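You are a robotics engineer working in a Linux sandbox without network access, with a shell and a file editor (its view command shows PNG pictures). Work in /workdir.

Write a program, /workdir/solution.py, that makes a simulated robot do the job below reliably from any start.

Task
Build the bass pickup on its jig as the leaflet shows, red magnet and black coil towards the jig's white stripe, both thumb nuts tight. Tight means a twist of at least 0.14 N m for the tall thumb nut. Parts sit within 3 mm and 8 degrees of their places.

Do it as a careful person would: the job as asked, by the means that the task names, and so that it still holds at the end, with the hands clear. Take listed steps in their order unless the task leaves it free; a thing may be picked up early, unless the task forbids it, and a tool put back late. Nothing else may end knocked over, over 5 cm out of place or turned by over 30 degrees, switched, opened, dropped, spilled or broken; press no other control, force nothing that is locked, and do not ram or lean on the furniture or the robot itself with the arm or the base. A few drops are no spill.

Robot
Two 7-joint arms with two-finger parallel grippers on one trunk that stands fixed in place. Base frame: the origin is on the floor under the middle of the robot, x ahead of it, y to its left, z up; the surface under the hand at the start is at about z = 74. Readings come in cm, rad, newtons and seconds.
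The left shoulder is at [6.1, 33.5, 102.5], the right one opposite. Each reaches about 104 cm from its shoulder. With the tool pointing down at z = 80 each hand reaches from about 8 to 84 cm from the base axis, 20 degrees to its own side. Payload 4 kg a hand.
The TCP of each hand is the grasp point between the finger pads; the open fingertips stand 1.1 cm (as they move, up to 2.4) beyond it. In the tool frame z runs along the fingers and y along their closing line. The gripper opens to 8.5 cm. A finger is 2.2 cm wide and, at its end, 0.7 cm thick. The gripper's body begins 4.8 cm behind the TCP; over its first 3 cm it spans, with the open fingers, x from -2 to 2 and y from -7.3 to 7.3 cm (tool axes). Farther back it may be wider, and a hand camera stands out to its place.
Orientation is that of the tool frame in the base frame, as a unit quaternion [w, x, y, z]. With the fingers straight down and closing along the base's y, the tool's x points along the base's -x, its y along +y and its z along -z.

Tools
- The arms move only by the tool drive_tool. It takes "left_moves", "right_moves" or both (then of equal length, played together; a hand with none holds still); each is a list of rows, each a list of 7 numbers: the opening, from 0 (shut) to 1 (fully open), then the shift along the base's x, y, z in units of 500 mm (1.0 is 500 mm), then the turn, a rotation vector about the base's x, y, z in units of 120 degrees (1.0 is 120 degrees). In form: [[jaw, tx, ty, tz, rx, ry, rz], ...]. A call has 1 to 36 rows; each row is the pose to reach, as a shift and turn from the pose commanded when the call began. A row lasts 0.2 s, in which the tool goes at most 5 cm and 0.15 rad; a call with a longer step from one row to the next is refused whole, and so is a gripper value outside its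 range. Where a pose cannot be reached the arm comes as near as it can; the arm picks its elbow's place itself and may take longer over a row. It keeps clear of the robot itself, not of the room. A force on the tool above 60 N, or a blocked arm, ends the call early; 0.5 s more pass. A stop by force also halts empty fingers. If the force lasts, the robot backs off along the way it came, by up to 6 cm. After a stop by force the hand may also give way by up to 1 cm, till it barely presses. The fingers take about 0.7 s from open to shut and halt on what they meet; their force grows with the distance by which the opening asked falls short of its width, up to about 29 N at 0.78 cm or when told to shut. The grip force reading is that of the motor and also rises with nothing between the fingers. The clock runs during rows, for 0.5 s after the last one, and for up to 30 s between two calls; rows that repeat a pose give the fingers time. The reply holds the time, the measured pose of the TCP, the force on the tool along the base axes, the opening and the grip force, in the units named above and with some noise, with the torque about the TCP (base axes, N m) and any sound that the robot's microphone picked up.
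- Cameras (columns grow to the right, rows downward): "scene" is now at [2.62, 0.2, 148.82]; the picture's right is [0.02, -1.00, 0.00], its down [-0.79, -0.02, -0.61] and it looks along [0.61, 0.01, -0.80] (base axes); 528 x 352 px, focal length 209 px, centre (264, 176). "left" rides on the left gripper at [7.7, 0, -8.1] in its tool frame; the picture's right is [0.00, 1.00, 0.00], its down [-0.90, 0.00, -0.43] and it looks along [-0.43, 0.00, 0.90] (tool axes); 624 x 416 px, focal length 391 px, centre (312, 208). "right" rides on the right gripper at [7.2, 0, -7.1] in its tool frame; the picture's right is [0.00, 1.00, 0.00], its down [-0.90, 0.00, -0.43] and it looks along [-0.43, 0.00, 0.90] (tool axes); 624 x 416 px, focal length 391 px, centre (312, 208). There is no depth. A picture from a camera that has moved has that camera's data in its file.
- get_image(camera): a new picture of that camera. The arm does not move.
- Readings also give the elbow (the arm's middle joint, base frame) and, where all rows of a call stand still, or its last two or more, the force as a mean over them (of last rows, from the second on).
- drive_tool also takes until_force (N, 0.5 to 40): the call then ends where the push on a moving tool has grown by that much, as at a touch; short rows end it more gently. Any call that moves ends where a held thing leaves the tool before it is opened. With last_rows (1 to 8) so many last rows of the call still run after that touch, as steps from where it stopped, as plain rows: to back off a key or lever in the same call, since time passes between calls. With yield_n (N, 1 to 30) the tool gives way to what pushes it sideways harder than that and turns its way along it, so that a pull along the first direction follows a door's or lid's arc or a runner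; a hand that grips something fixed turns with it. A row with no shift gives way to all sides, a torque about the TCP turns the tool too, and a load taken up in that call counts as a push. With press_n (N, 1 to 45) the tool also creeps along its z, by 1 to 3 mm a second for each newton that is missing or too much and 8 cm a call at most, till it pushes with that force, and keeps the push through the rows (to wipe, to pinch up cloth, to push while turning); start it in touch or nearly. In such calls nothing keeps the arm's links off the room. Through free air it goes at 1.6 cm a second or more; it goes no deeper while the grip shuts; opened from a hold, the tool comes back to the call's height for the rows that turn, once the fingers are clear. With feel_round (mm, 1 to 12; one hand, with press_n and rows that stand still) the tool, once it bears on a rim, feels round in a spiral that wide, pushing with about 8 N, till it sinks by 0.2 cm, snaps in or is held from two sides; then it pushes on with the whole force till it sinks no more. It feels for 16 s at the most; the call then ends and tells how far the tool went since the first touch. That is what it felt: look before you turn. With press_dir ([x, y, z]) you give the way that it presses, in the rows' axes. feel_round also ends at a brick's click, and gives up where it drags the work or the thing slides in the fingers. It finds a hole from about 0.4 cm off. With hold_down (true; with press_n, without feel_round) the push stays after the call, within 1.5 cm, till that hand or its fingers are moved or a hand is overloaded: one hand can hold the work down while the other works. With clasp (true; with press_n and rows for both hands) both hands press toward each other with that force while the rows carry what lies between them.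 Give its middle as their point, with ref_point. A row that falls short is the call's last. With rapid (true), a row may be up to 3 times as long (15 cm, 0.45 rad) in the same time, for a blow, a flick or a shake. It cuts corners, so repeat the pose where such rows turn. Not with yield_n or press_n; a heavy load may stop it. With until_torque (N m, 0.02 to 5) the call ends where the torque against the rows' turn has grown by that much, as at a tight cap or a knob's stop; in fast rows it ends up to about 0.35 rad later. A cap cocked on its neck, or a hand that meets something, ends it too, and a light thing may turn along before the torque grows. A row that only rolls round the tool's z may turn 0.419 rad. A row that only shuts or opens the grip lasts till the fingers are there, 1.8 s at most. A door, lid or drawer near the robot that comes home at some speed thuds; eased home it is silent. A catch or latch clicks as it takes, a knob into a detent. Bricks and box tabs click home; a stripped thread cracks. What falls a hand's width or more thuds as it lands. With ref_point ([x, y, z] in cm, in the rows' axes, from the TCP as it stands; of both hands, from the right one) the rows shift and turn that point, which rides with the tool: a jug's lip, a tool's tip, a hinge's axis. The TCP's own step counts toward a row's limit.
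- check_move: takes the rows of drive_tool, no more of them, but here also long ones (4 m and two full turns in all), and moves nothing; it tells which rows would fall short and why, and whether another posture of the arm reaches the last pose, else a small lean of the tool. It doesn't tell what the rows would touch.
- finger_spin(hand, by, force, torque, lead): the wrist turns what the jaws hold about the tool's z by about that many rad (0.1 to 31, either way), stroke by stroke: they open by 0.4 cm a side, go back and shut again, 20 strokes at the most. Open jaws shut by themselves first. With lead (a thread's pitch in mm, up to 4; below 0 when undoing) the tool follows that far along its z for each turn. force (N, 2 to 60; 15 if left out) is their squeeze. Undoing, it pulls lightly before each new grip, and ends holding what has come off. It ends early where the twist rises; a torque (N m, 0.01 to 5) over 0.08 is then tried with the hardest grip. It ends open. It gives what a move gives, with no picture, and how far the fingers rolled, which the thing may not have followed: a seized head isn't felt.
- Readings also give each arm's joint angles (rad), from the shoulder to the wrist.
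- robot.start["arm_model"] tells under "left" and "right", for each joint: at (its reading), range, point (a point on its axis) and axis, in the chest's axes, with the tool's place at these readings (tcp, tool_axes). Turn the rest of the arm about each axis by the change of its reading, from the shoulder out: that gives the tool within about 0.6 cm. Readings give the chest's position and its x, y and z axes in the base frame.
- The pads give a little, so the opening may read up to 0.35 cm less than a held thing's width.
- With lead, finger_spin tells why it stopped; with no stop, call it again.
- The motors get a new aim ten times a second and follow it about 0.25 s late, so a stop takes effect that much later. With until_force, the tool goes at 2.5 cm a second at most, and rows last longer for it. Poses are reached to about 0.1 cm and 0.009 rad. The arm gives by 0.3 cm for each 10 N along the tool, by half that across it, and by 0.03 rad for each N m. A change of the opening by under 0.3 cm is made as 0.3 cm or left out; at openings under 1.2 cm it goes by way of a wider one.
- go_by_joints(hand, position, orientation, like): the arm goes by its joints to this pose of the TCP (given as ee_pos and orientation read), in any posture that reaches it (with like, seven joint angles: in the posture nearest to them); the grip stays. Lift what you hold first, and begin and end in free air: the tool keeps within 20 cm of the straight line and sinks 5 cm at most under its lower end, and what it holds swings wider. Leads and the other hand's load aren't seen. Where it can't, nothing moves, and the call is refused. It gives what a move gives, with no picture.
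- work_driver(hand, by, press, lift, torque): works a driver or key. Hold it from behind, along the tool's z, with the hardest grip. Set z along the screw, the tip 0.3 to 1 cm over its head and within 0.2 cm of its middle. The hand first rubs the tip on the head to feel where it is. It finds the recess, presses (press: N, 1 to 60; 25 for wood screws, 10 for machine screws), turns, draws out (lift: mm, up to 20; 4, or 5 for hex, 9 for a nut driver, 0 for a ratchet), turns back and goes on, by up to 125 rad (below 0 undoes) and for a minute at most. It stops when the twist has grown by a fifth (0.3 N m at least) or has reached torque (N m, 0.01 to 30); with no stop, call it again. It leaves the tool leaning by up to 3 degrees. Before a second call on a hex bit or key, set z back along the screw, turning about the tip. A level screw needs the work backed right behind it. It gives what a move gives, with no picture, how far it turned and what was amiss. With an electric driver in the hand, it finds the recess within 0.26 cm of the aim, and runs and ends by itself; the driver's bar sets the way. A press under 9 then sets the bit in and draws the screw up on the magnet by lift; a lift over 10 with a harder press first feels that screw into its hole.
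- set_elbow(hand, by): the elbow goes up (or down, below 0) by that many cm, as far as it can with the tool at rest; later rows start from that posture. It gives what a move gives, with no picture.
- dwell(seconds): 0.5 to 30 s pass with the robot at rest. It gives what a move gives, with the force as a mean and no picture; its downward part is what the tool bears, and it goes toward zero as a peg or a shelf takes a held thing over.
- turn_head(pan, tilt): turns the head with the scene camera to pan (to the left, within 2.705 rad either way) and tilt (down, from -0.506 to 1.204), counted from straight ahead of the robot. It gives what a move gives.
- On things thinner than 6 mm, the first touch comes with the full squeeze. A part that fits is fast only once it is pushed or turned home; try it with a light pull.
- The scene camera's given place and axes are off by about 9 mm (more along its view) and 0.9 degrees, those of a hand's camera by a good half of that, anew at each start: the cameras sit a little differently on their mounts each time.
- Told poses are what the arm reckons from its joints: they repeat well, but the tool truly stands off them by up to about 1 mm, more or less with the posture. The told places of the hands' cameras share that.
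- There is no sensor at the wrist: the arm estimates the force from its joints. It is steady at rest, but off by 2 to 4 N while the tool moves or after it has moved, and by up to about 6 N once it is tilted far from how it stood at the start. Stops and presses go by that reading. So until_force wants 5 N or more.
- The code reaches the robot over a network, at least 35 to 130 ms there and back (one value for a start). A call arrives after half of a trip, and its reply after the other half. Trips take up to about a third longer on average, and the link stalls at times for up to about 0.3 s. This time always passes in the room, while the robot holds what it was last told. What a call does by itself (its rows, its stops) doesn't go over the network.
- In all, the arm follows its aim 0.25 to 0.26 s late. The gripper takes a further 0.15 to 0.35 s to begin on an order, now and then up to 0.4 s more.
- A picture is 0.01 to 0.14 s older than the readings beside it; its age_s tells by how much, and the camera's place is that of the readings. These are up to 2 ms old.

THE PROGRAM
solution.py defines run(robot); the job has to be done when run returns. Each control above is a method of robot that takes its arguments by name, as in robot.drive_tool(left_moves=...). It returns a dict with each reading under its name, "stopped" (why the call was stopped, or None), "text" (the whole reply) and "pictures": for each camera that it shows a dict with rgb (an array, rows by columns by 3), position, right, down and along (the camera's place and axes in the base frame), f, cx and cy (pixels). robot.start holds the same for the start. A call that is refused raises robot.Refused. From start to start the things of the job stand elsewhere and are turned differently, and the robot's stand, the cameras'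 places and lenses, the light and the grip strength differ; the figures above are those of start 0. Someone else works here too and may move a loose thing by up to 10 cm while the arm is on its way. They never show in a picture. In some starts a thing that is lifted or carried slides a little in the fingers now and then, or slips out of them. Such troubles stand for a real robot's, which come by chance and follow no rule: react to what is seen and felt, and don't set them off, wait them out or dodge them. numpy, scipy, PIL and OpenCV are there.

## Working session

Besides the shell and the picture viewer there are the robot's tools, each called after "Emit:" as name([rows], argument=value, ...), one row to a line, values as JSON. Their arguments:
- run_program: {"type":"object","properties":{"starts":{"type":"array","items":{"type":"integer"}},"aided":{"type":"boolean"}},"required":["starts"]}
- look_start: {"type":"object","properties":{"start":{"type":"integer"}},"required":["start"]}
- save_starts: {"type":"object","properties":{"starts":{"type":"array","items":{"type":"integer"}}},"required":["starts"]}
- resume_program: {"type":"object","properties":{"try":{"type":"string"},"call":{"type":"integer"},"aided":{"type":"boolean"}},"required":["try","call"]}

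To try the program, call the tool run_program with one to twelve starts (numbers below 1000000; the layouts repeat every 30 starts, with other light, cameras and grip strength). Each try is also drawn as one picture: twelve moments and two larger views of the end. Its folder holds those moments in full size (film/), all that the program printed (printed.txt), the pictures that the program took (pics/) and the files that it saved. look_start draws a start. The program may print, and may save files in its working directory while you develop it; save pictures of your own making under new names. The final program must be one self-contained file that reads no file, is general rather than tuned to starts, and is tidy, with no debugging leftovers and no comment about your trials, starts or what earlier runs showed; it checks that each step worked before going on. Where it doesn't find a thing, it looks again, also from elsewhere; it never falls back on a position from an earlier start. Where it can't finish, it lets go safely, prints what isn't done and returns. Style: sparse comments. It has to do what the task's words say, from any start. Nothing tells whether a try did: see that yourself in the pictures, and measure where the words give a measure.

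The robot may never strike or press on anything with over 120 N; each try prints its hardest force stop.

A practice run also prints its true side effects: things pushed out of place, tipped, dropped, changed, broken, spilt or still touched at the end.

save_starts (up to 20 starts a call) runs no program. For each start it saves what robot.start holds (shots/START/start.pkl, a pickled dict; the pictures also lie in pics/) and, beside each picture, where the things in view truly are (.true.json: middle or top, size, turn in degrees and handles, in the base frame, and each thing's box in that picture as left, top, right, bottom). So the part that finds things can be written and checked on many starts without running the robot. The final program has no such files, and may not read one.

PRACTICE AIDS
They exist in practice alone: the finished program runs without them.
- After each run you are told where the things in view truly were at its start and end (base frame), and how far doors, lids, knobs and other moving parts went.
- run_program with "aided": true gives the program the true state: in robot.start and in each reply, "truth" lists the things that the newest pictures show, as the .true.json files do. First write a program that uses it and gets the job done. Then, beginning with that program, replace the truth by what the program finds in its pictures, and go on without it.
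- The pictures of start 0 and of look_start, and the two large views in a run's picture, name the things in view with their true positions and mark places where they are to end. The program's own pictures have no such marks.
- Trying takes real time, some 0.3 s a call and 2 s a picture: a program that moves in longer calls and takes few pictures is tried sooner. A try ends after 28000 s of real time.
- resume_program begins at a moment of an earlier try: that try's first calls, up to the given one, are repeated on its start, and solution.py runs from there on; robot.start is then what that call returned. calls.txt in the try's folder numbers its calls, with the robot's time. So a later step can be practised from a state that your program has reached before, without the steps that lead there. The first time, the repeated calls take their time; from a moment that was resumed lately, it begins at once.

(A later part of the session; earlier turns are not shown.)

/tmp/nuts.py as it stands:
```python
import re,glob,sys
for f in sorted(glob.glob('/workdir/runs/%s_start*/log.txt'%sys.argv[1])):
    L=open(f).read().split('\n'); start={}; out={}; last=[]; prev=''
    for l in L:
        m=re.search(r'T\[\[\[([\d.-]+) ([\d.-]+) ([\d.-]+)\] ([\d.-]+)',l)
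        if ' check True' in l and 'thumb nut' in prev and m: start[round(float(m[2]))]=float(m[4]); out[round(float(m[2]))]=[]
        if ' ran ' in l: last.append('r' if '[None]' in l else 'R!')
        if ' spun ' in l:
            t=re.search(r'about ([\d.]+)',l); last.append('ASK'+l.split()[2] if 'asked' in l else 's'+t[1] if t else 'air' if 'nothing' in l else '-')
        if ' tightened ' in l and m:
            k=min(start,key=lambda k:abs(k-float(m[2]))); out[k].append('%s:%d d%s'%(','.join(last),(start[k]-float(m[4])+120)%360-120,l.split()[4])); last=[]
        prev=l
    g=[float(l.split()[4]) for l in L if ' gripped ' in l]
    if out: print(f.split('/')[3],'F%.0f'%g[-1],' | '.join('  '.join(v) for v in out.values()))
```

Emit:
run_program(starts=[212,203,213,214,215,220,221,222,223,224,225,232], aided=true)

```text
start 212: the program ran to its end; ended at 1325 s after 480 calls; force stops 0; side effects: none; picture: runs/035_start212/film.png
truly, at the start (base frame, cm): brass base plate middle [69.5, 23.1, 76.8], turned 101.0 degrees; red bar magnet middle [45.9, 7.9, 74.5], turned -42.0 degrees; black coil middle [69.0, -22.8, 75.5], turned 119.0 degrees; pole piece middle [79.1, 3.2, 75.2], turned 52.0 degrees; pole piece middle [70.7, -35.9, 76.0], turned 128.0 degrees; pole piece middle [62.9, -40.9, 75.2], turned 108.0 degrees; pole piece middle [54.1, -6.2, 75.2], turned 51.0 degrees; blue bar magnet middle [58.4, -8.3, 74.5], turned 90.0 degrees; cream coil middle [74.0, -6.5, 74.7], turned 96.0 degrees; pole piece middle [75.9, -14.7, 75.2], turned -23.0 degrees; pole piece middle [82.7, -8.8, 75.2], turned -129.0 degrees; pole piece middle [75.1, 2.2, 75.2], turned 105.0 degrees; pole piece middle [53.0, -25.7, 75.2], turned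 168.0 degrees; pickup cover middle [55.7, 25.4, 76.2], turned -19.0 degrees; tall thumb nut middle [50.1, -32.6, 74.8], turned 121.0 degrees; tall thumb nut middle [78.3, -37.0, 75.3], turned -54.0 degrees
truly, at the end (base frame, cm): brass base plate middle [66.5, -6.0, 76.8], turned -90.0 degrees; black coil middle [65.4, -6.0, 77.1], turned -90.0 degrees; pole piece middle [65.4, -7.0, 77.6], turned 121.0 degrees; pole piece middle [65.4, -3.2, 77.6], turned -136.0 degrees; pole piece middle [65.4, -5.1, 77.6], turned -151.0 degrees; pole piece middle [67.7, -7.0, 77.6], turned 120.0 degrees; cream coil middle [67.7, -6.0, 77.1], turned 90.0 degrees; pole piece middle [67.7, -5.1, 77.6], turned 58.0 degrees; pole piece middle [65.4, -8.9, 77.6], turned -33.0 degrees; pole piece middle [67.7, -3.2, 77.6], turned 35.0 degrees; pole piece middle [67.7, -8.9, 77.6], turned -108.0 degrees; pickup cover middle [66.6, -6.1, 77.0], turned -91.0 degrees; tall thumb nut middle [66.6, -12.4, 77.9], turned -26.0 degrees; new valve middle [65.4, 49.7, 83.6], turned -90.0 degrees; red cage nut middle [65.4, 56.2, 91.0], turned -90.0 degrees; burnt valve middle [66.6, 35.5, 79.1], turned -90.0 degrees
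c146 the cream coil is not where it was seen; looking again
c300 the fingers met something over the pole piece; looking again
c480 The pickup is built.
c480 real time 1906 s, cpu 128 s

start 203: the program ran to its end; ended at 1747 s after 509 calls; force stops 0; side effects: none; picture: runs/035_start203/film.png
truly, at the start (base frame, cm): brass base plate middle [61.9, -7.8, 76.8], turned 172.0 degrees; red bar magnet middle [75.9, 6.7, 74.5], turned -124.0 degrees; black coil middle [44.9, -48.4, 74.7], turned 149.0 degrees; pole piece middle [52.7, -13.3, 75.2], turned 85.0 degrees; pole piece middle [73.6, -7.4, 75.2], turned -46.0 degrees; pole piece middle [50.2, -19.7, 75.2], turned -57.0 degrees; pole piece middle [74.3, -33.5, 76.0], turned -150.0 degrees; blue bar magnet middle [63.8, 19.8, 75.3], turned -75.0 degrees; cream coil middle [65.2, -40.5, 75.5], turned -100.0 degrees; pole piece middle [70.0, -41.7, 75.2], turned -103.0 degrees; pole piece middle [65.5, 0.3, 74.5], turned -5.0 degrees; pole piece middle [72.0, -17.2, 75.2], turned -57.0 degrees; pole piece middle [71.6, -44.5, 75.2], turned 171.0 degrees; pickup cover middle [48.6, 3.5, 76.4], turned 6.0 degrees; tall thumb nut middle [39.6, -9.1, 74.8], turned 124.0 degrees; tall thumb nut middle [47.0, -13.5, 74.8], turned 121.0 degrees
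truly, at the end (base frame, cm): brass base plate middle [61.7, -10.9, 76.8], turned 90.0 degrees; pickup cover middle [61.7, -11.1, 77.0], turned 90.0 degrees; tall thumb nut middle [61.6, -4.6, 77.9], turned -110.0 degrees; tall thumb nut middle [61.6, -17.4, 77.9], turned 11.0 degrees; red cage nut middle [60.4, 51.2, 91.0], turned -90.0 degrees; new valve middle [60.4, 44.7, 83.6], turned -90.0 degrees; valve cage middle [60.4, 51.2, 84.7], turned -90.0 degrees; valve amplifier tone knob middle [55.3, 51.5, 77.2], turned to 0.0 degrees (shut 0.0, open 300.0); burnt valve middle [61.6, 30.5, 79.1], turned -90.0 degrees; valve amplifier volume knob middle [55.3, 57.2, 77.2], turned to 0.0 degrees (shut 0.0, open 300.0); valve holding block middle [61.6, 30.5, 75.0], turned -90.0 degrees; pole piece board middle [63.6, -32.5, 74.8], turned -90.0 degrees; valve amplifier middle [64.9, 51.0, 82.7], turned -90.0 degrees
truly, parts that move: valve amplifier tone knob turns from 0 (shut) to 300 (open) degrees: 0 at the start, 0 to 0 on the way, 0 at the end; valve amplifier volume knob turns from 0 (shut) to 300 (open) degrees: 0 at the start, 0 to 0 on the way, 0 at the end
c509 The pickup is built.
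c509 real time 2398 s, cpu 111 s

start 213: the program ran to its end; ended at 1702 s after 538 calls; force stops 0; side effects: none; picture: runs/035_start213/film.png
truly, at the start (base frame, cm): brass base plate middle [82.9, 21.3, 76.0], turned 42.0 degrees; red bar magnet middle [47.0, 3.3, 74.5], turned -112.0 degrees; black coil middle [70.2, -21.9, 75.1], turned -19.0 degrees; pole piece middle [78.0, -10.9, 75.2], turned 36.0 degrees; pole piece middle [68.3, -40.6, 76.0], turned -58.0 degrees; pole piece middle [78.7, -43.2, 75.2], turned -69.0 degrees; blue bar magnet middle [66.6, 19.4, 75.3], turned -44.0 degrees; cream coil middle [74.2, -33.5, 75.5], turned -54.0 degrees; pole piece middle [53.1, -7.1, 75.2], turned -165.0 degrees; pole piece middle [69.4, -4.1, 75.2], turned -162.0 degrees; pole piece middle [52.2, -1.6, 75.2], turned -71.0 degrees; pickup cover middle [51.6, 20.0, 76.2], turned 112.0 degrees; tall thumb nut middle [70.9, -14.0, 74.8], turned 59.0 degrees; tall thumb nut middle [55.6, -21.0, 74.8], turned 124.0 degrees; pole piece board middle [63.6, -32.5, 74.8], turned -90.0 degrees; cover board middle [64.9, 11.9, 74.7], turned -88.0 degrees
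truly, at the end (base frame, cm): brass base plate middle [61.6, -10.9, 76.8], turned 90.0 degrees; black coil middle [60.5, -10.9, 77.1], turned 89.0 degrees; pole piece middle [60.5, -10.0, 77.6], turned 33.0 degrees; pole piece middle [60.4, -11.9, 77.6], turned -147.0 degrees; pole piece middle [60.5, -13.8, 77.6], turned 33.0 degrees; cream coil middle [62.8, -11.0, 77.1], turned 90.0 degrees; pole piece middle [62.7, -10.0, 77.6], turned -101.0 degrees; pole piece middle [62.8, -8.1, 77.6], turned -101.0 degrees; pole piece middle [62.7, -11.9, 77.6], turned -11.0 degrees; pole piece middle [60.5, -8.1, 77.6], turned 11.0 degrees; pickup cover middle [61.5, -11.1, 77.0], turned 90.0 degrees; tall thumb nut middle [61.6, -17.4, 77.9], turned 108.0 degrees; tall thumb nut middle [61.6, -4.6, 77.9], turned 30.0 degrees; red cage nut middle [60.4, 51.2, 91.0], turned -90.0 degrees; new valve middle [60.4, 44.7, 83.6], turned -90.0 degrees; valve cage middle [60.4, 51.2, 84.7], turned -90.0 degrees
truly, parts that move: valve amplifier tone knob turns from 0 (shut) to 300 (open) degrees: 0 at the start, 0 to 0 on the way, 0 at the end
c378 the thumb nut slipped out of the fingers; looking again
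c402 the left arm finds no way to [ 47. -13.  80.]; looking again
c538 The pickup is built.
c538 real time 2580 s, cpu 128 s

start 214: the program ran to its end; ended at 1248 s after 447 calls; force stops 0; side effects: none; picture: runs/035_start214/film.png
truly, at the start (base frame, cm): brass base plate middle [51.1, 27.4, 76.4], turned -95.0 degrees; red bar magnet middle [77.7, 3.0, 74.5], turned 53.0 degrees; black coil middle [61.8, -34.6, 75.3], turned -64.0 degrees; pole piece middle [60.0, -25.4, 76.0], turned -114.0 degrees; pole piece middle [68.8, 1.6, 75.2], turned -19.0 degrees; pole piece middle [69.7, -14.0, 75.2], turned -8.0 degrees; pole piece middle [49.9, -36.2, 76.0], turned -140.0 degrees; blue bar magnet middle [72.4, 11.0, 75.0], turned -163.0 degrees; cream coil middle [75.0, -8.1, 74.7], turned 112.0 degrees; pole piece middle [53.1, -10.7, 75.2], turned -17.0 degrees; pole piece middle [55.5, -29.1, 76.0], turned 149.0 degrees; pole piece middle [51.8, -13.5, 75.2], turned 174.0 degrees; pole piece middle [54.3, -3.4, 75.2], turned -76.0 degrees; pickup cover middle [50.0, 6.1, 75.6], turned 156.0 degrees; tall thumb nut middle [46.5, -10.8, 74.8], turned 107.0 degrees; tall thumb nut middle [56.2, -17.8, 75.4], turned 30.0 degrees
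truly, at the end (base frame, cm): brass base plate middle [61.6, -6.0, 76.8], turned -90.0 degrees; pole piece middle [60.4, -5.1, 77.6], turned -33.0 degrees; pole piece middle [62.7, -7.0, 77.6], turned 59.0 degrees; pole piece middle [60.4, -8.9, 77.6], turned -36.0 degrees; pole piece middle [62.7, -8.9, 77.6], turned 51.0 degrees; pole piece middle [60.4, -7.0, 77.6], turned -124.0 degrees; pole piece middle [62.7, -5.1, 77.6], turned -23.0 degrees; pickup cover middle [61.6, -6.1, 77.0], turned -90.0 degrees; tall thumb nut middle [61.6, 0.4, 77.9], turned 22.0 degrees; tall thumb nut middle [61.6, -12.4, 77.9], turned 158.0 degrees; pole piece board middle [49.8, -29.6, 74.8], turned -62.0 degrees; burnt valve middle [61.6, 35.5, 79.1], turned -90.0 degrees; valve cage middle [60.4, 56.2, 84.7], turned -90.0 degrees; valve amplifier tone knob middle [55.3, 56.5, 77.2], turned to 0.0 degrees (shut 0.0, open 300.0); valve holding block middle [61.6, 35.5, 75.0], turned -90.0 degrees; valve amplifier volume knob middle [55.3, 62.2, 77.2], turned to 0.0 degrees (shut 0.0, open 300.0)
truly, parts that move: valve amplifier tone knob turns from 0 (shut) to 300 (open) degrees: 0 at the start, 0 to 0 on the way, 0 at the end; valve amplifier volume knob turns from 0 (shut) to 300 (open) degrees: 0 at the start, 0 to 0 on the way, 0 at the end
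c447 The pickup is built.
c447 real time 1686 s, cpu 112 s

start 215: the program ran to its end; ended at 1238 s after 448 calls; force stops 0; side effects: none; picture: runs/035_start215/film.png
truly, at the start (base frame, cm): brass base plate middle [46.3, 23.8, 76.4], turned 141.0 degrees; red bar magnet middle [44.1, 15.1, 75.3], turned -77.0 degrees; black coil middle [71.6, -22.9, 74.7], turned 78.0 degrees; pole piece middle [49.5, -13.4, 75.2], turned -178.0 degrees; pole piece middle [58.6, -30.8, 76.0], turned 154.0 degrees; pole piece middle [44.6, -6.3, 75.2], turned -67.0 degrees; pole piece middle [61.2, -27.0, 76.0], turned -174.0 degrees; blue bar magnet middle [71.0, 17.1, 74.5], turned 61.0 degrees; cream coil middle [66.8, -9.6, 74.7], turned 120.0 degrees; pole piece middle [68.3, -0.3, 75.2], turned -57.0 degrees; pole piece middle [62.6, 4.1, 75.2], turned 79.0 degrees; pole piece middle [62.2, 1.4, 75.2], turned -164.0 degrees; pickup cover middle [42.5, 1.8, 75.6], turned 11.0 degrees; tall thumb nut middle [36.2, -6.5, 74.8], turned 157.0 degrees; tall thumb nut middle [80.2, -34.2, 74.8], turned -2.0 degrees; cover board middle [54.7, 17.0, 74.7], turned -88.0 degrees
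truly, at the end (base frame, cm): brass base plate middle [56.6, -5.9, 76.8], turned 90.0 degrees; pickup cover middle [56.6, -6.1, 77.0], turned 90.0 degrees; tall thumb nut middle [56.6, 0.4, 77.9], turned -151.0 degrees; tall thumb nut middle [56.6, -12.4, 77.9], turned 11.0 degrees; new valve middle [55.4, 49.7, 83.6], turned -90.0 degrees; burnt valve middle [56.6, 35.5, 79.1], turned -90.0 degrees; valve cage middle [55.4, 56.2, 84.7], turned -90.0 degrees; valve holding block middle [56.6, 35.5, 75.0], turned -90.0 degrees; pole piece board middle [57.6, -30.1, 74.8], turned -93.0 degrees; cover board middle [54.7, 17.0, 74.7], turned -88.0 degrees; valve amplifier middle [59.8, 56.0, 82.7], turned -90.0 degrees
truly, parts that move: valve amplifier tone knob turns from 0 (shut) to 300 (open) degrees: 0 at the start, 0 to 0 on the way, 0 at the end; valve amplifier volume knob turns from 0 (shut) to 300 (open) degrees: 0 at the start, 0 to 0 on the way, 0 at the end
c448 The pickup is built.
c448 real time 1793 s, cpu 101 s

start 220: the program ran to its end; ended at 1299 s after 454 calls; force stops 0; side effects: none; picture: runs/035_start220/film.png
truly, at the start (base frame, cm): brass base plate middle [61.9, 20.2, 76.4], turned -8.0 degrees; red bar magnet middle [74.1, 29.1, 74.5], turned 134.0 degrees; black coil middle [47.2, -29.5, 74.7], turned 153.0 degrees; pole piece middle [75.9, -9.3, 75.2], turned -117.0 degrees; pole piece middle [48.9, -0.2, 75.2], turned -9.0 degrees; pole piece middle [70.5, -31.7, 76.0], turned 3.0 degrees; blue bar magnet middle [82.5, -4.2, 74.5], turned 89.0 degrees; cream coil middle [82.3, -30.6, 75.2], turned 52.0 degrees; pole piece middle [47.4, -44.6, 75.2], turned -136.0 degrees; pole piece middle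 [48.2, -37.4, 75.2], turned 155.0 degrees; pole piece middle [49.7, -22.9, 75.2], turned 44.0 degrees; pole piece middle [73.1, -43.8, 75.2], turned 8.0 degrees; pickup cover middle [51.8, -9.6, 75.6], turned 21.0 degrees; tall thumb nut middle [75.9, -15.9, 74.8], turned 134.0 degrees; tall thumb nut middle [76.0, -22.3, 75.2], turned 57.0 degrees; cover board middle [68.1, 11.5, 74.7], turned -90.0 degrees
truly, at the end (base frame, cm): brass base plate middle [66.6, -11.0, 76.8], turned -90.0 degrees; red bar magnet middle [65.5, -11.0, 75.9], turned -89.0 degrees; black coil middle [65.5, -11.0, 77.1], turned -90.0 degrees; pole piece middle [67.8, -12.0, 77.6], turned 86.0 degrees; cream coil middle [67.8, -11.0, 77.1], turned 90.0 degrees; pole piece middle [65.5, -8.2, 77.6], turned -102.0 degrees; pole piece middle [67.8, -13.9, 77.6], turned 125.0 degrees; pickup cover middle [66.7, -11.1, 77.0], turned 90.0 degrees; tall thumb nut middle [66.6, -4.6, 77.9], turned 44.0 degrees; tall thumb nut middle [66.6, -17.4, 77.9], turned -107.0 degrees; red cage nut middle [65.4, 51.2, 91.0], turned -90.0 degrees; new valve middle [65.4, 44.7, 83.6], turned -90.0 degrees; valve cage middle [65.4, 51.2, 84.7], turned -90.0 degrees; valve amplifier volume knob middle [60.3, 57.2, 77.2], turned to 0.0 degrees (shut 0.0, open 300.0); burnt valve middle [66.6, 30.5, 79.1], turned -90.0 degrees; valve holding block middle [66.6, 30.5, 75.0], turned -90.0 degrees
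truly, parts that move: valve amplifier volume knob turns from 0 (shut) to 300 (open) degrees: 0 at the start, 0 to 0 on the way, 0 at the end
c454 The pickup is built.
c454 real time 1641 s, cpu 115 s

start 221: the program ran to its end; ended at 1231 s after 453 calls; force stops 0; side effects: none; picture: runs/035_start221/film.png
truly, at the start (base frame, cm): brass base plate middle [71.5, -11.8, 76.7], turned -16.0 degrees; red bar magnet middle [78.3, -8.6, 74.5], turned 122.0 degrees; black coil middle [70.6, -32.5, 75.5], turned -90.0 degrees; pole piece middle [68.7, -40.0, 76.0], turned 169.0 degrees; pole piece middle [56.3, -26.2, 75.2], turned 75.0 degrees; pole piece middle [78.3, -18.6, 75.2], turned 147.0 degrees; pole piece middle [73.0, -51.2, 75.2], turned 119.0 degrees; blue bar magnet middle [71.3, -18.7, 74.5], turned 91.0 degrees; cream coil middle [57.0, -15.5, 74.7], turned 92.0 degrees; pole piece middle [76.0, -30.3, 76.0], turned -38.0 degrees; pole piece middle [72.8, -44.5, 75.2], turned -100.0 degrees; pole piece middle [67.4, -28.2, 76.0], turned 140.0 degrees; pole piece middle [60.2, -45.0, 75.2], turned 32.0 degrees; pickup cover middle [48.0, -12.6, 75.6], turned -81.0 degrees; tall thumb nut middle [83.7, -37.4, 74.8], turned -136.0 degrees; tall thumb nut middle [44.1, -28.0, 74.8], turned 145.0 degrees
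truly, at the end (base frame, cm): brass base plate middle [66.6, -11.0, 76.8], turned -90.0 degrees; red bar magnet middle [65.5, -11.1, 75.9], turned 89.0 degrees; blue bar magnet middle [67.7, -11.0, 75.9], turned 90.0 degrees; cream coil middle [67.7, -11.1, 77.1], turned 90.0 degrees; pickup cover middle [66.6, -11.1, 77.0], turned -90.0 degrees; red cage nut middle [65.4, 51.2, 91.0], turned -90.0 degrees; new valve middle [65.4, 44.7, 83.6], turned -90.0 degrees; valve amplifier tone knob middle [60.3, 51.5, 77.2], turned to 0.0 degrees (shut 0.0, open 300.0); valve cage middle [65.4, 51.2, 84.7], turned -90.0 degrees; valve amplifier volume knob middle [60.3, 57.2, 77.2], turned to 0.0 degrees (shut 0.0, open 300.0); burnt valve middle [66.6, 30.5, 79.1], turned -90.0 degrees; valve holding block middle [66.6, 30.5, 75.0], turned -90.0 degrees
truly, parts that move: valve amplifier tone knob turns from 0 (shut) to 300 (open) degrees: 0 at the start, 0 to 0 on the way, 0 at the end; valve amplifier volume knob turns from 0 (shut) to 300 (open) degrees: 0 at the start, 0 to 0 on the way, 0 at the end
c453 The pickup is built.
c453 real time 1635 s, cpu 113 s

start 222: the program ran to its end; ended at 1284 s after 461 calls; force stops 0; side effects: none; picture: runs/035_start222/film.png
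truly, at the start (base frame, cm): brass base plate middle [50.1, -13.4, 75.6], turned -36.0 degrees; red bar magnet middle [36.5, -5.5, 74.5], turned -152.0 degrees; black coil middle [72.6, -4.9, 74.7], turned -169.0 degrees; pole piece middle [71.2, -13.2, 75.2], turned -104.0 degrees; pole piece middle [70.1, -9.4, 75.2], turned 27.0 degrees; pole piece middle [69.2, -0.8, 75.2], turned -180.0 degrees; pole piece middle [43.4, -1.7, 75.2], turned -62.0 degrees; blue bar magnet middle [78.3, 8.0, 74.5], turned 124.0 degrees; cream coil middle [65.0, -34.0, 75.5], turned 87.0 degrees; pole piece middle [74.3, -12.9, 75.2], turned 100.0 degrees; pole piece middle [58.1, -47.0, 75.2], turned 59.0 degrees; pole piece middle [73.2, -21.4, 75.2], turned 148.0 degrees; pickup cover middle [56.0, 17.9, 76.4], turned 30.0 degrees; tall thumb nut middle [71.9, -45.7, 74.8], turned 79.0 degrees; tall thumb nut middle [72.1, -17.1, 74.8], turned -162.0 degrees; pole piece board middle [63.6, -32.5, 74.8], turned -90.0 degrees
truly, at the end (base frame, cm): brass base plate middle [61.6, -11.0, 76.8], turned -90.0 degrees; red bar magnet middle [60.5, -11.0, 75.9], turned -90.0 degrees; black coil middle [60.5, -11.0, 77.1], turned -90.0 degrees; pole piece middle [62.8, -10.1, 77.6], turned -36.0 degrees; pole piece middle [62.8, -8.2, 77.6], turned 101.0 degrees; blue bar magnet middle [62.8, -11.0, 75.9], turned 90.0 degrees; pickup cover middle [61.6, -11.1, 77.0], turned 90.0 degrees; tall thumb nut middle [61.6, -17.4, 77.9], turned 35.0 degrees; red cage nut middle [60.4, 51.2, 91.0], turned -90.0 degrees; new valve middle [60.4, 44.7, 83.6], turned -90.0 degrees; valve cage middle [60.4, 51.2, 84.7], turned -90.0 degrees; valve amplifier tone knob middle [55.3, 51.5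, 77.2], turned to 0.0 degrees (shut 0.0, open 300.0); burnt valve middle [61.6, 30.5, 79.1], turned -90.0 degrees; valve amplifier volume knob middle [55.3, 57.2, 77.2], turned to 0.0 degrees (shut 0.0, open 300.0); valve holding block middle [61.6, 30.5, 75.0], turned -90.0 degrees; pole piece board middle [63.6, -32.5, 74.8], turned -90.0 degrees
truly, parts that move: valve amplifier tone knob turns from 0 (shut) to 300 (open) degrees: 0 at the start, 0 to 0 on the way, 0 at the end; valve amplifier volume knob turns from 0 (shut) to 300 (open) degrees: 0 at the start, 0 to 0 on the way, 0 at the end
c461 The pickup is built.
c461 real time 1856 s, cpu 110 s

start 223: the program ran to its end; ended at 1658 s after 488 calls; force stops 0; side effects: none; picture: runs/035_start223/film.png
truly, at the start (base frame, cm): brass base plate middle [49.1, -0.1, 75.6], turned -155.0 degrees; red bar magnet middle [58.3, -3.3, 74.5], turned 5.0 degrees; black coil middle [57.5, -42.6, 74.7], turned 176.0 degrees; pole piece middle [77.9, -22.0, 76.0], turned -122.0 degrees; pole piece middle [64.2, 6.0, 75.2], turned -147.0 degrees; pole piece middle [71.8, -14.2, 75.2], turned -36.0 degrees; pole piece middle [51.7, -8.7, 75.2], turned 170.0 degrees; blue bar magnet middle [67.9, 11.6, 75.3], turned -44.0 degrees; cream coil middle [39.2, -22.4, 74.7], turned 14.0 degrees; pole piece middle [47.8, -36.4, 75.2], turned 46.0 degrees; pole piece middle [79.8, -2.7, 75.2], turned 154.0 degrees; pole piece middle [77.7, 1.6, 75.2], turned -132.0 degrees; pole piece middle [57.0, -12.8, 75.2], turned 103.0 degrees; pickup cover middle [46.0, 22.8, 76.1], turned -143.0 degrees; tall thumb nut middle [79.5, -7.7, 74.8], turned -37.0 degrees; tall thumb nut middle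 [67.2, -37.9, 75.2], turned -97.0 degrees
truly, at the end (base frame, cm): brass base plate middle [66.7, -5.9, 76.8], turned 90.0 degrees; red bar magnet middle [65.5, -6.0, 75.9], turned 90.0 degrees; pole piece middle [67.9, -3.1, 77.6], turned -101.0 degrees; pole piece middle [67.8, -5.0, 77.6], turned 79.0 degrees; pole piece middle [67.8, -8.8, 77.6], turned -124.0 degrees; blue bar magnet middle [67.8, -6.0, 75.9], turned -90.0 degrees; pole piece middle [65.5, -8.8, 77.6], turned -56.0 degrees; pole piece middle [67.9, -6.9, 77.6], turned 169.0 degrees; pickup cover middle [66.6, -6.1, 77.0], turned -90.0 degrees; tall thumb nut middle [66.6, -12.4, 77.9], turned -114.0 degrees; tall thumb nut middle [66.6, 0.4, 77.9], turned 23.0 degrees; new valve middle [65.4, 49.7, 83.6], turned -90.0 degrees; red cage nut middle [65.4, 56.2, 91.0], turned -90.0 degrees; burnt valve middle [66.6, 35.5, 79.1], turned -90.0 degrees; valve amplifier tone knob middle [60.3, 56.5, 77.2], turned to 0.0 degrees (shut 0.0, open 300.0); valve cage middle [65.4, 56.2, 84.7], turned -90.0 degrees
truly, parts that move: valve amplifier tone knob turns from 0 (shut) to 300 (open) degrees: 0 at the start, 0 to 0 on the way, 0 at the end
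c488 The pickup is built.
c488 real time 2297 s, cpu 116 s

start 224: the program ran to its end; ended at 1450 s after 493 calls; force stops 0; side effects: none; picture: runs/035_start224/film.png
truly, at the start (base frame, cm): brass base plate middle [66.4, 2.6, 77.0], turned -85.0 degrees; red bar magnet middle [54.7, 10.8, 75.3], turned 123.0 degrees; black coil middle [40.4, -46.5, 74.7], turned 19.0 degrees; pole piece middle [46.2, -2.4, 75.2], turned 113.0 degrees; pole piece middle [55.3, -46.3, 75.2], turned 121.0 degrees; pole piece middle [54.0, -7.0, 75.2], turned -114.0 degrees; pole piece middle [44.0, -29.4, 75.2], turned -10.0 degrees; blue bar magnet middle [77.3, -6.6, 74.5], turned -114.0 degrees; cream coil middle [74.1, -17.4, 74.7], turned 83.0 degrees; pole piece middle [68.7, -31.5, 76.0], turned -68.0 degrees; pole piece middle [50.9, -16.1, 75.2], turned -8.0 degrees; pole piece middle [65.7, -28.1, 76.0], turned 164.0 degrees; pickup cover middle [37.2, 2.0, 75.6], turned -87.0 degrees; tall thumb nut middle [80.2, -37.2, 74.8], turned 43.0 degrees; tall thumb nut middle [63.4, -48.6, 74.8], turned 108.0 degrees; pole piece board middle [62.6, -33.8, 74.8], turned -94.0 degrees
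truly, at the end (base frame, cm): brass base plate middle [61.6, -11.0, 76.8], turned -90.0 degrees; pole piece middle [60.5, -8.2, 77.6], turned 170.0 degrees; pole piece middle [62.8, -10.1, 77.6], turned -47.0 degrees; blue bar magnet middle [62.8, -11.0, 75.9], turned -89.0 degrees; cream coil middle [62.8, -11.0, 77.1], turned 90.0 degrees; pole piece middle [60.5, -10.1, 77.6], turned 12.0 degrees; pole piece middle [62.8, -12.0, 77.6], turned 59.0 degrees; pole piece middle [62.8, -13.9, 77.6], turned -114.0 degrees; pole piece middle [62.8, -8.2, 77.6], turned -173.0 degrees; pickup cover middle [61.7, -11.1, 77.0], turned -90.0 degrees; red cage nut middle [60.4, 51.2, 91.0], turned -90.0 degrees; new valve middle [60.4, 44.7, 83.6], turned -90.0 degrees; valve cage middle [60.4, 51.2, 84.7], turned -90.0 degrees; valve amplifier tone knob middle [55.3, 51.5, 77.2], turned to 0.0 degrees (shut 0.0, open 300.0); burnt valve middle [61.6, 30.5, 79.1], turned -90.0 degrees; valve amplifier volume knob middle [55.3, 57.2, 77.2], turned to 0.0 degrees (shut 0.0, open 300.0)
truly, parts that move: valve amplifier tone knob turns from 0 (shut) to 300 (open) degrees: 0 at the start, 0 to 0 on the way, 0 at the end; valve amplifier volume knob turns from 0 (shut) to 300 (open) degrees: 0 at the start, 0 to 0 on the way, 0 at the end
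c64 the base plate slipped out of the fingers; looking again
c493 The pickup is built.
c493 real time 1829 s, cpu 116 s

start 225: the program ran to its end; ended at 1315 s after 473 calls; force stops 0; side effects: none; picture: runs/035_start225/film.png
truly, at the start (base frame, cm): brass base plate middle [75.2, 23.4, 75.6], turned 133.0 degrees; red bar magnet middle [75.0, -0.7, 74.5], turned -29.0 degrees; black coil middle [65.4, -46.8, 74.7], turned 142.0 degrees; pole piece middle [68.7, -14.5, 75.2], turned 142.0 degrees; pole piece middle [42.6, -9.2, 75.2], turned -75.0 degrees; pole piece middle [65.6, -38.2, 76.0], turned -161.0 degrees; pole piece middle [70.3, -10.2, 75.2], turned -52.0 degrees; blue bar magnet middle [71.2, 20.9, 75.1], turned -30.0 degrees; cream coil middle [74.4, -36.3, 75.5], turned 155.0 degrees; pole piece middle [43.2, -34.2, 75.2], turned 49.0 degrees; pole piece middle [61.8, -32.8, 76.0], turned -134.0 degrees; pole piece middle [43.2, -24.5, 75.2], turned -172.0 degrees; pole piece middle [65.7, -27.5, 76.0], turned -41.0 degrees; pickup cover middle [52.7, 10.6, 76.4], turned 89.0 degrees; tall thumb nut middle [60.5, -20.1, 75.6], turned -171.0 degrees; tall thumb nut middle [50.3, -17.2, 74.8], turned 129.0 degrees
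truly, at the end (base frame, cm): brass base plate middle [61.6, -10.9, 76.8], turned 90.0 degrees; red bar magnet middle [60.5, -11.0, 75.9], turned -91.0 degrees; pole piece middle [62.8, -10.1, 77.6], turned -148.0 degrees; pole piece middle [60.5, -8.1, 77.6], turned -26.0 degrees; pole piece middle [62.8, -8.2, 77.6], turned 11.0 degrees; blue bar magnet middle [62.8, -11.0, 75.9], turned -90.0 degrees; pickup cover middle [61.7, -11.1, 77.0], turned 90.0 degrees; tall thumb nut middle [61.6, -4.6, 77.9], turned 60.0 degrees; tall thumb nut middle [61.6, -17.4, 77.9], turned -11.0 degrees; red cage nut middle [60.4, 51.2, 91.0], turned -90.0 degrees; new valve middle [60.4, 44.7, 83.6], turned -90.0 degrees; valve cage middle [60.4, 51.2, 84.7], turned -90.0 degrees; burnt valve middle [61.6, 30.5, 79.1], turned -90.0 degrees; valve holding block middle [61.6, 30.5, 75.0], turned -90.0 degrees; pole piece board middle [63.6, -32.5, 74.8], turned -90.0 degrees; valve amplifier middle [64.8, 51.0, 82.7], turned -90.0 degrees
c473 The pickup is built.
c473 real time 1924 s, cpu 109 s

start 232: the program ran to its end; ended at 1362 s after 477 calls; force stops 0; side effects: none; picture: runs/035_start232/film.png
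truly, at the start (base frame, cm): brass base plate middle [61.7, 22.1, 76.9], turned -145.0 degrees; red bar magnet middle [75.8, 3.2, 74.5], turned -13.0 degrees; black coil middle [75.4, -9.4, 74.7], turned 96.0 degrees; pole piece middle [48.2, -42.0, 75.2], turned 148.0 degrees; pole piece middle [79.1, -29.1, 75.2], turned -143.0 degrees; pole piece middle [70.6, -20.5, 76.0], turned 26.0 degrees; blue bar magnet middle [77.3, 26.1, 74.5], turned 96.0 degrees; cream coil middle [65.2, -26.1, 75.5], turned -24.0 degrees; pole piece middle [66.6, -41.6, 75.2], turned -136.0 degrees; pole piece middle [70.0, 0.2, 75.2], turned -94.0 degrees; pole piece middle [69.8, -35.8, 76.0], turned -1.0 degrees; pickup cover middle [44.0, 20.2, 76.2], turned 131.0 degrees; tall thumb nut middle [46.7, -9.3, 74.8], turned 174.0 degrees; tall thumb nut middle [79.0, -36.2, 74.8], turned 52.0 degrees; cover board middle [58.2, 16.5, 74.7], turned -91.0 degrees; pole piece board middle [63.6, -27.5, 74.8], turned -90.0 degrees
truly, at the end (base frame, cm): brass base plate middle [61.5, -6.0, 76.8], turned -90.0 degrees; red bar magnet middle [60.4, -6.0, 75.9], turned -90.0 degrees; blue bar magnet middle [62.7, -6.0, 75.9], turned 90.0 degrees; pole piece middle [62.7, -3.2, 77.6], turned -40.0 degrees; pole piece middle [62.7, -7.0, 77.6], turned -55.0 degrees; pickup cover middle [61.6, -6.1, 77.0], turned 90.0 degrees; tall thumb nut middle [61.6, 0.4, 77.9], turned -11.0 degrees; tall thumb nut middle [61.6, -12.4, 77.9], turned 26.0 degrees; red cage nut middle [60.4, 56.2, 91.0], turned -90.0 degrees; burnt valve middle [61.6, 35.5, 79.1], turned -90.0 degrees; valve cage middle [60.4, 56.2, 84.7], turned -90.0 degrees; valve amplifier tone knob middle [55.3, 56.5, 77.2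], turned to 0.0 degrees (shut 0.0, open 300.0); valve holding block middle [61.6, 35.5, 75.0], turned -90.0 degrees; valve amplifier volume knob middle [55.3, 62.2, 77.2], turned to 0.0 degrees (shut 0.0, open 300.0); pole piece board middle [63.6, -27.5, 74.8], turned -90.0 degrees; cover board middle [58.2, 16.5, 74.7], turned -91.0 degrees
truly, parts that move: valve amplifier tone knob turns from 0 (shut) to 300 (open) degrees: 0 at the start, 0 to 0 on the way, 0 at the end; valve amplifier volume knob turns from 0 (shut) to 300 (open) degrees: 0 at the start, 0 to 0 on the way, 0 at the end
c150 the cream coil slipped out of the fingers; looking again
c237 the pole piece slipped out of the fingers; looking again
c477 The pickup is built.
c477 real time 2013 s, cpu 121 s
```

```bash
cd /workdir; python3 /tmp/nuts.py 035 2>&1 | cut -c1-200 | tail -30; cp -r dev dev_ctx8b; python3 dev/final.py && python3 -c "import solution" && rm -rf __pycache__ && cp solution.py dev/final_v2.py; diff dev/final_v1.py solution.py
```

```text
035_start203 F24 r,r,-,-,-,-,ASK0.17:77 d0.50  -,-,-,-,ASK0.17:77 d0.50 | r,r,-,-,-,-,ASK0.17:35 d0.51  -,-,-,ASK0.19:39 d0.47
035_start212 F37 r,r,-,ASK0.25:90 d0.50  ASK0.25:89 d0.45 | r,r,ASK0.25:35 d0.51  ASK0.25:38 d0.52
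035_start213 F32 r,r,-,-,ASK0.22:85 d0.39  -,-,ASK0.22:85 d0.38 | r,r,-,-,ASK0.22:59 d0.51  -,-,ASK0.22:60 d0.47
035_start214 F43 r,r,-,ASK0.25:73 d0.40  -,ASK0.25:73 d0.41 | r,r,ASK0.25:32 d0.45  ASK0.25:37 d0.46
035_start215 F42 r,r,-,ASK0.25:141 d0.43  ASK0.25:140 d0.52 | r,r,ASK0.25:35 d0.41  ASK0.25:39 d0.41
035_start220 F42 r,r,-,ASK0.25:70 d0.43  ASK0.25:69 d0.51 | r,r,ASK0.25:34 d0.49  ASK0.25:37 d0.45
035_start221 F41 r,r,ASK0.25:53 d0.52  ASK0.25:50 d0.52 | r,r,ASK0.25:31 d0.45  ASK0.25:35 d0.51
035_start222 F28 r,r,-,ASK0.25:79 d0.37  ASK0.25:78 d0.51 | r,r,ASK0.25:32 d0.50  -,ASK0.25:37 d0.46
035_start223 F24 r,r,-,air,-,-,ASK0.17:81 d0.40  -,-,-,-,ASK0.17:81 d0.36 | r,r,-,-,-,ASK0.19:34 d0.42  -,-,-,ASK0.19:38 d0.47
035_start224 F35 r,r,-,-,ASK0.22:85 d0.36  ASK0.25:84 d0.50 | r,r,-,ASK0.25:36 d0.43  -,ASK0.25:39 d0.39
035_start225 F38 r,r,ASK0.25:79 d0.37  -,ASK0.25:79 d0.42 | r,r,ASK0.25:33 d0.44  -,ASK0.25:37 d0.46
035_start232 F42 r,r,-,ASK0.25:81 d0.43  -,ASK0.25:81 d0.43 | r,r,ASK0.25:33 d0.35  ASK0.25:35 d0.41
unused in wooden {'light'}
unused in brassy {'light'}
unused in coppery {'yellow'}
once: [] []
attrs never read: []
lines 2323 long []
988a989,990
>         + [hold for off in (0.55, 0.9) for hold in holds(2.4, 0.47, (0.25,), (0,), (0,), (90,), off, (0, 8, -8), 1 + off)]
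>         + holds(0.94, 0.47, (0.25,), (1.2, -1.2, 1.65, -1.65), (0,), rolls=(0, 12, -12), cost=2)
1654a1657,1658
>         # A round part rolls out from under the fingers unless it is slid along its axis.
>         ways = yaw_of(level) + np.arange(0, 8, 4 if sure and lie.rolls else 1) * np.pi / 4
1656c1660
<                  for length in (3, 6) for way in yaw_of(level) + np.arange(8) * np.pi / 4
---
>                  for length in (3, 6) for way in ways
1846,1849c1850,1854
<         for seat in placed if not any(map(room.missing, PARTS)) else ():
<             if seat.kind.lies is placed[-1].kind.lies and room.sight(seat.thing, views) > 1.5:
<                 if not self.sits(seat, views)[0] and not self.check(seat):
<                     room.add_things(seat.kind, views, point, 20, 0.06)
---
>         all_known = not any(map(room.missing, PARTS))
>         for seat in placed:
>             on_top = all_known and seat.kind.lies is placed[-1].kind.lies and room.sight(seat.thing, views) > 1.5
>             if (on_top and not self.sits(seat, views)[0] or self.seems_gone(seat, views)) and not self.check(seat):
>                 room.add_things(seat.kind, views, point, 20, 0.06)
1891a1897,1902
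>     def seems_gone(self, seat, views):
>         """Whether the views show a filled seat without its part."""
>         thing = seat.thing
>         return (thing is not None and self.seats[-2].thing is None and self.room.sight(thing, views) > 0.95
>                 and colour_share(thing, views, self.room.solids([thing])) < 0.55 and not self.sits(seat, views)[0])
> 
1907c1918,1921
<         """Makes sure that a seat's part is home, by eye and in doubt by pressing on it, and notes how it is."""
---
>         """Makes sure that a seat's part is home, by eye and in doubt by pressing on it, and notes how it is.
> 
>         Returns the pictures that show it home, or None.
>         """
1928c1942
<             return True
---
>             return views
1936c1950
<         return False
---
>         return None
2030c2044,2050
<         result = fit(base.lie.shape, base.pose, [view], (0.15, 0.15, 0.03, 0.002, 0.002, 0.01), MEDIUM, screen)
---
>         doubt = (0.15, 0.15, 0.03, 0.002, 0.002, 0.01)
>         result = fit(base.lie.shape, base.pose, [view], doubt, MEDIUM, screen)
>         for along in (-0.3, 0.3) if result.score < 0.65 else ():
>             other = fit(base.lie.shape, base.pose @ pose(along * X), [view], doubt, MEDIUM, screen, base.pose)
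>             result = other if other.score > result.score + 0.04 else result
>         if result.score < 0.36:
>             raise Trouble(f"the {base.kind.name} is not to be seen in its place")
2056c2076,2078
<             return (hand.tool @ load.pose)[2, 3] - goal[2, 3]
---
>             # A held bar hardly shows its depth, so it counts as no higher than it was taken.
>             poses = (load.pose, load.taken) if kind in (RED, BLUE) else (load.pose,)
>             return min((hand.tool @ t)[2, 3] for t in poses) - goal[2, 3]
2165c2187,2188
<         if not self.check(plan.seat, plan.hand):
---
>         views = self.check(plan.seat, plan.hand)
>         if not views:
2166a2190,2192
>         for seat in self.seats:
>             if seat is not plan.seat and self.seems_gone(seat, views):
>                 raise Trouble(f"the {seat.kind.name} has left its place")
2206a2233,2235
>             cover = self.seats[-3]
>             if seat.kind is POLE and cover.thing is not None:
>                 cover.thing.seat, cover.thing = None, None
```

```bash
cd /workdir; ls; cmp solution.py dev/final_v2.py && echo same; wc -l solution.py; ls runs | tail -5
```

```text
dev
dev_ctx2
dev_ctx3
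dev_ctx4
dev_ctx5
dev_ctx6
dev_ctx7
dev_ctx8
dev_ctx8b
pics
runs
shots
solution.py
start0
same
2323 solution.py
035_start222
035_start223
035_start224
035_start225
035_start232
```

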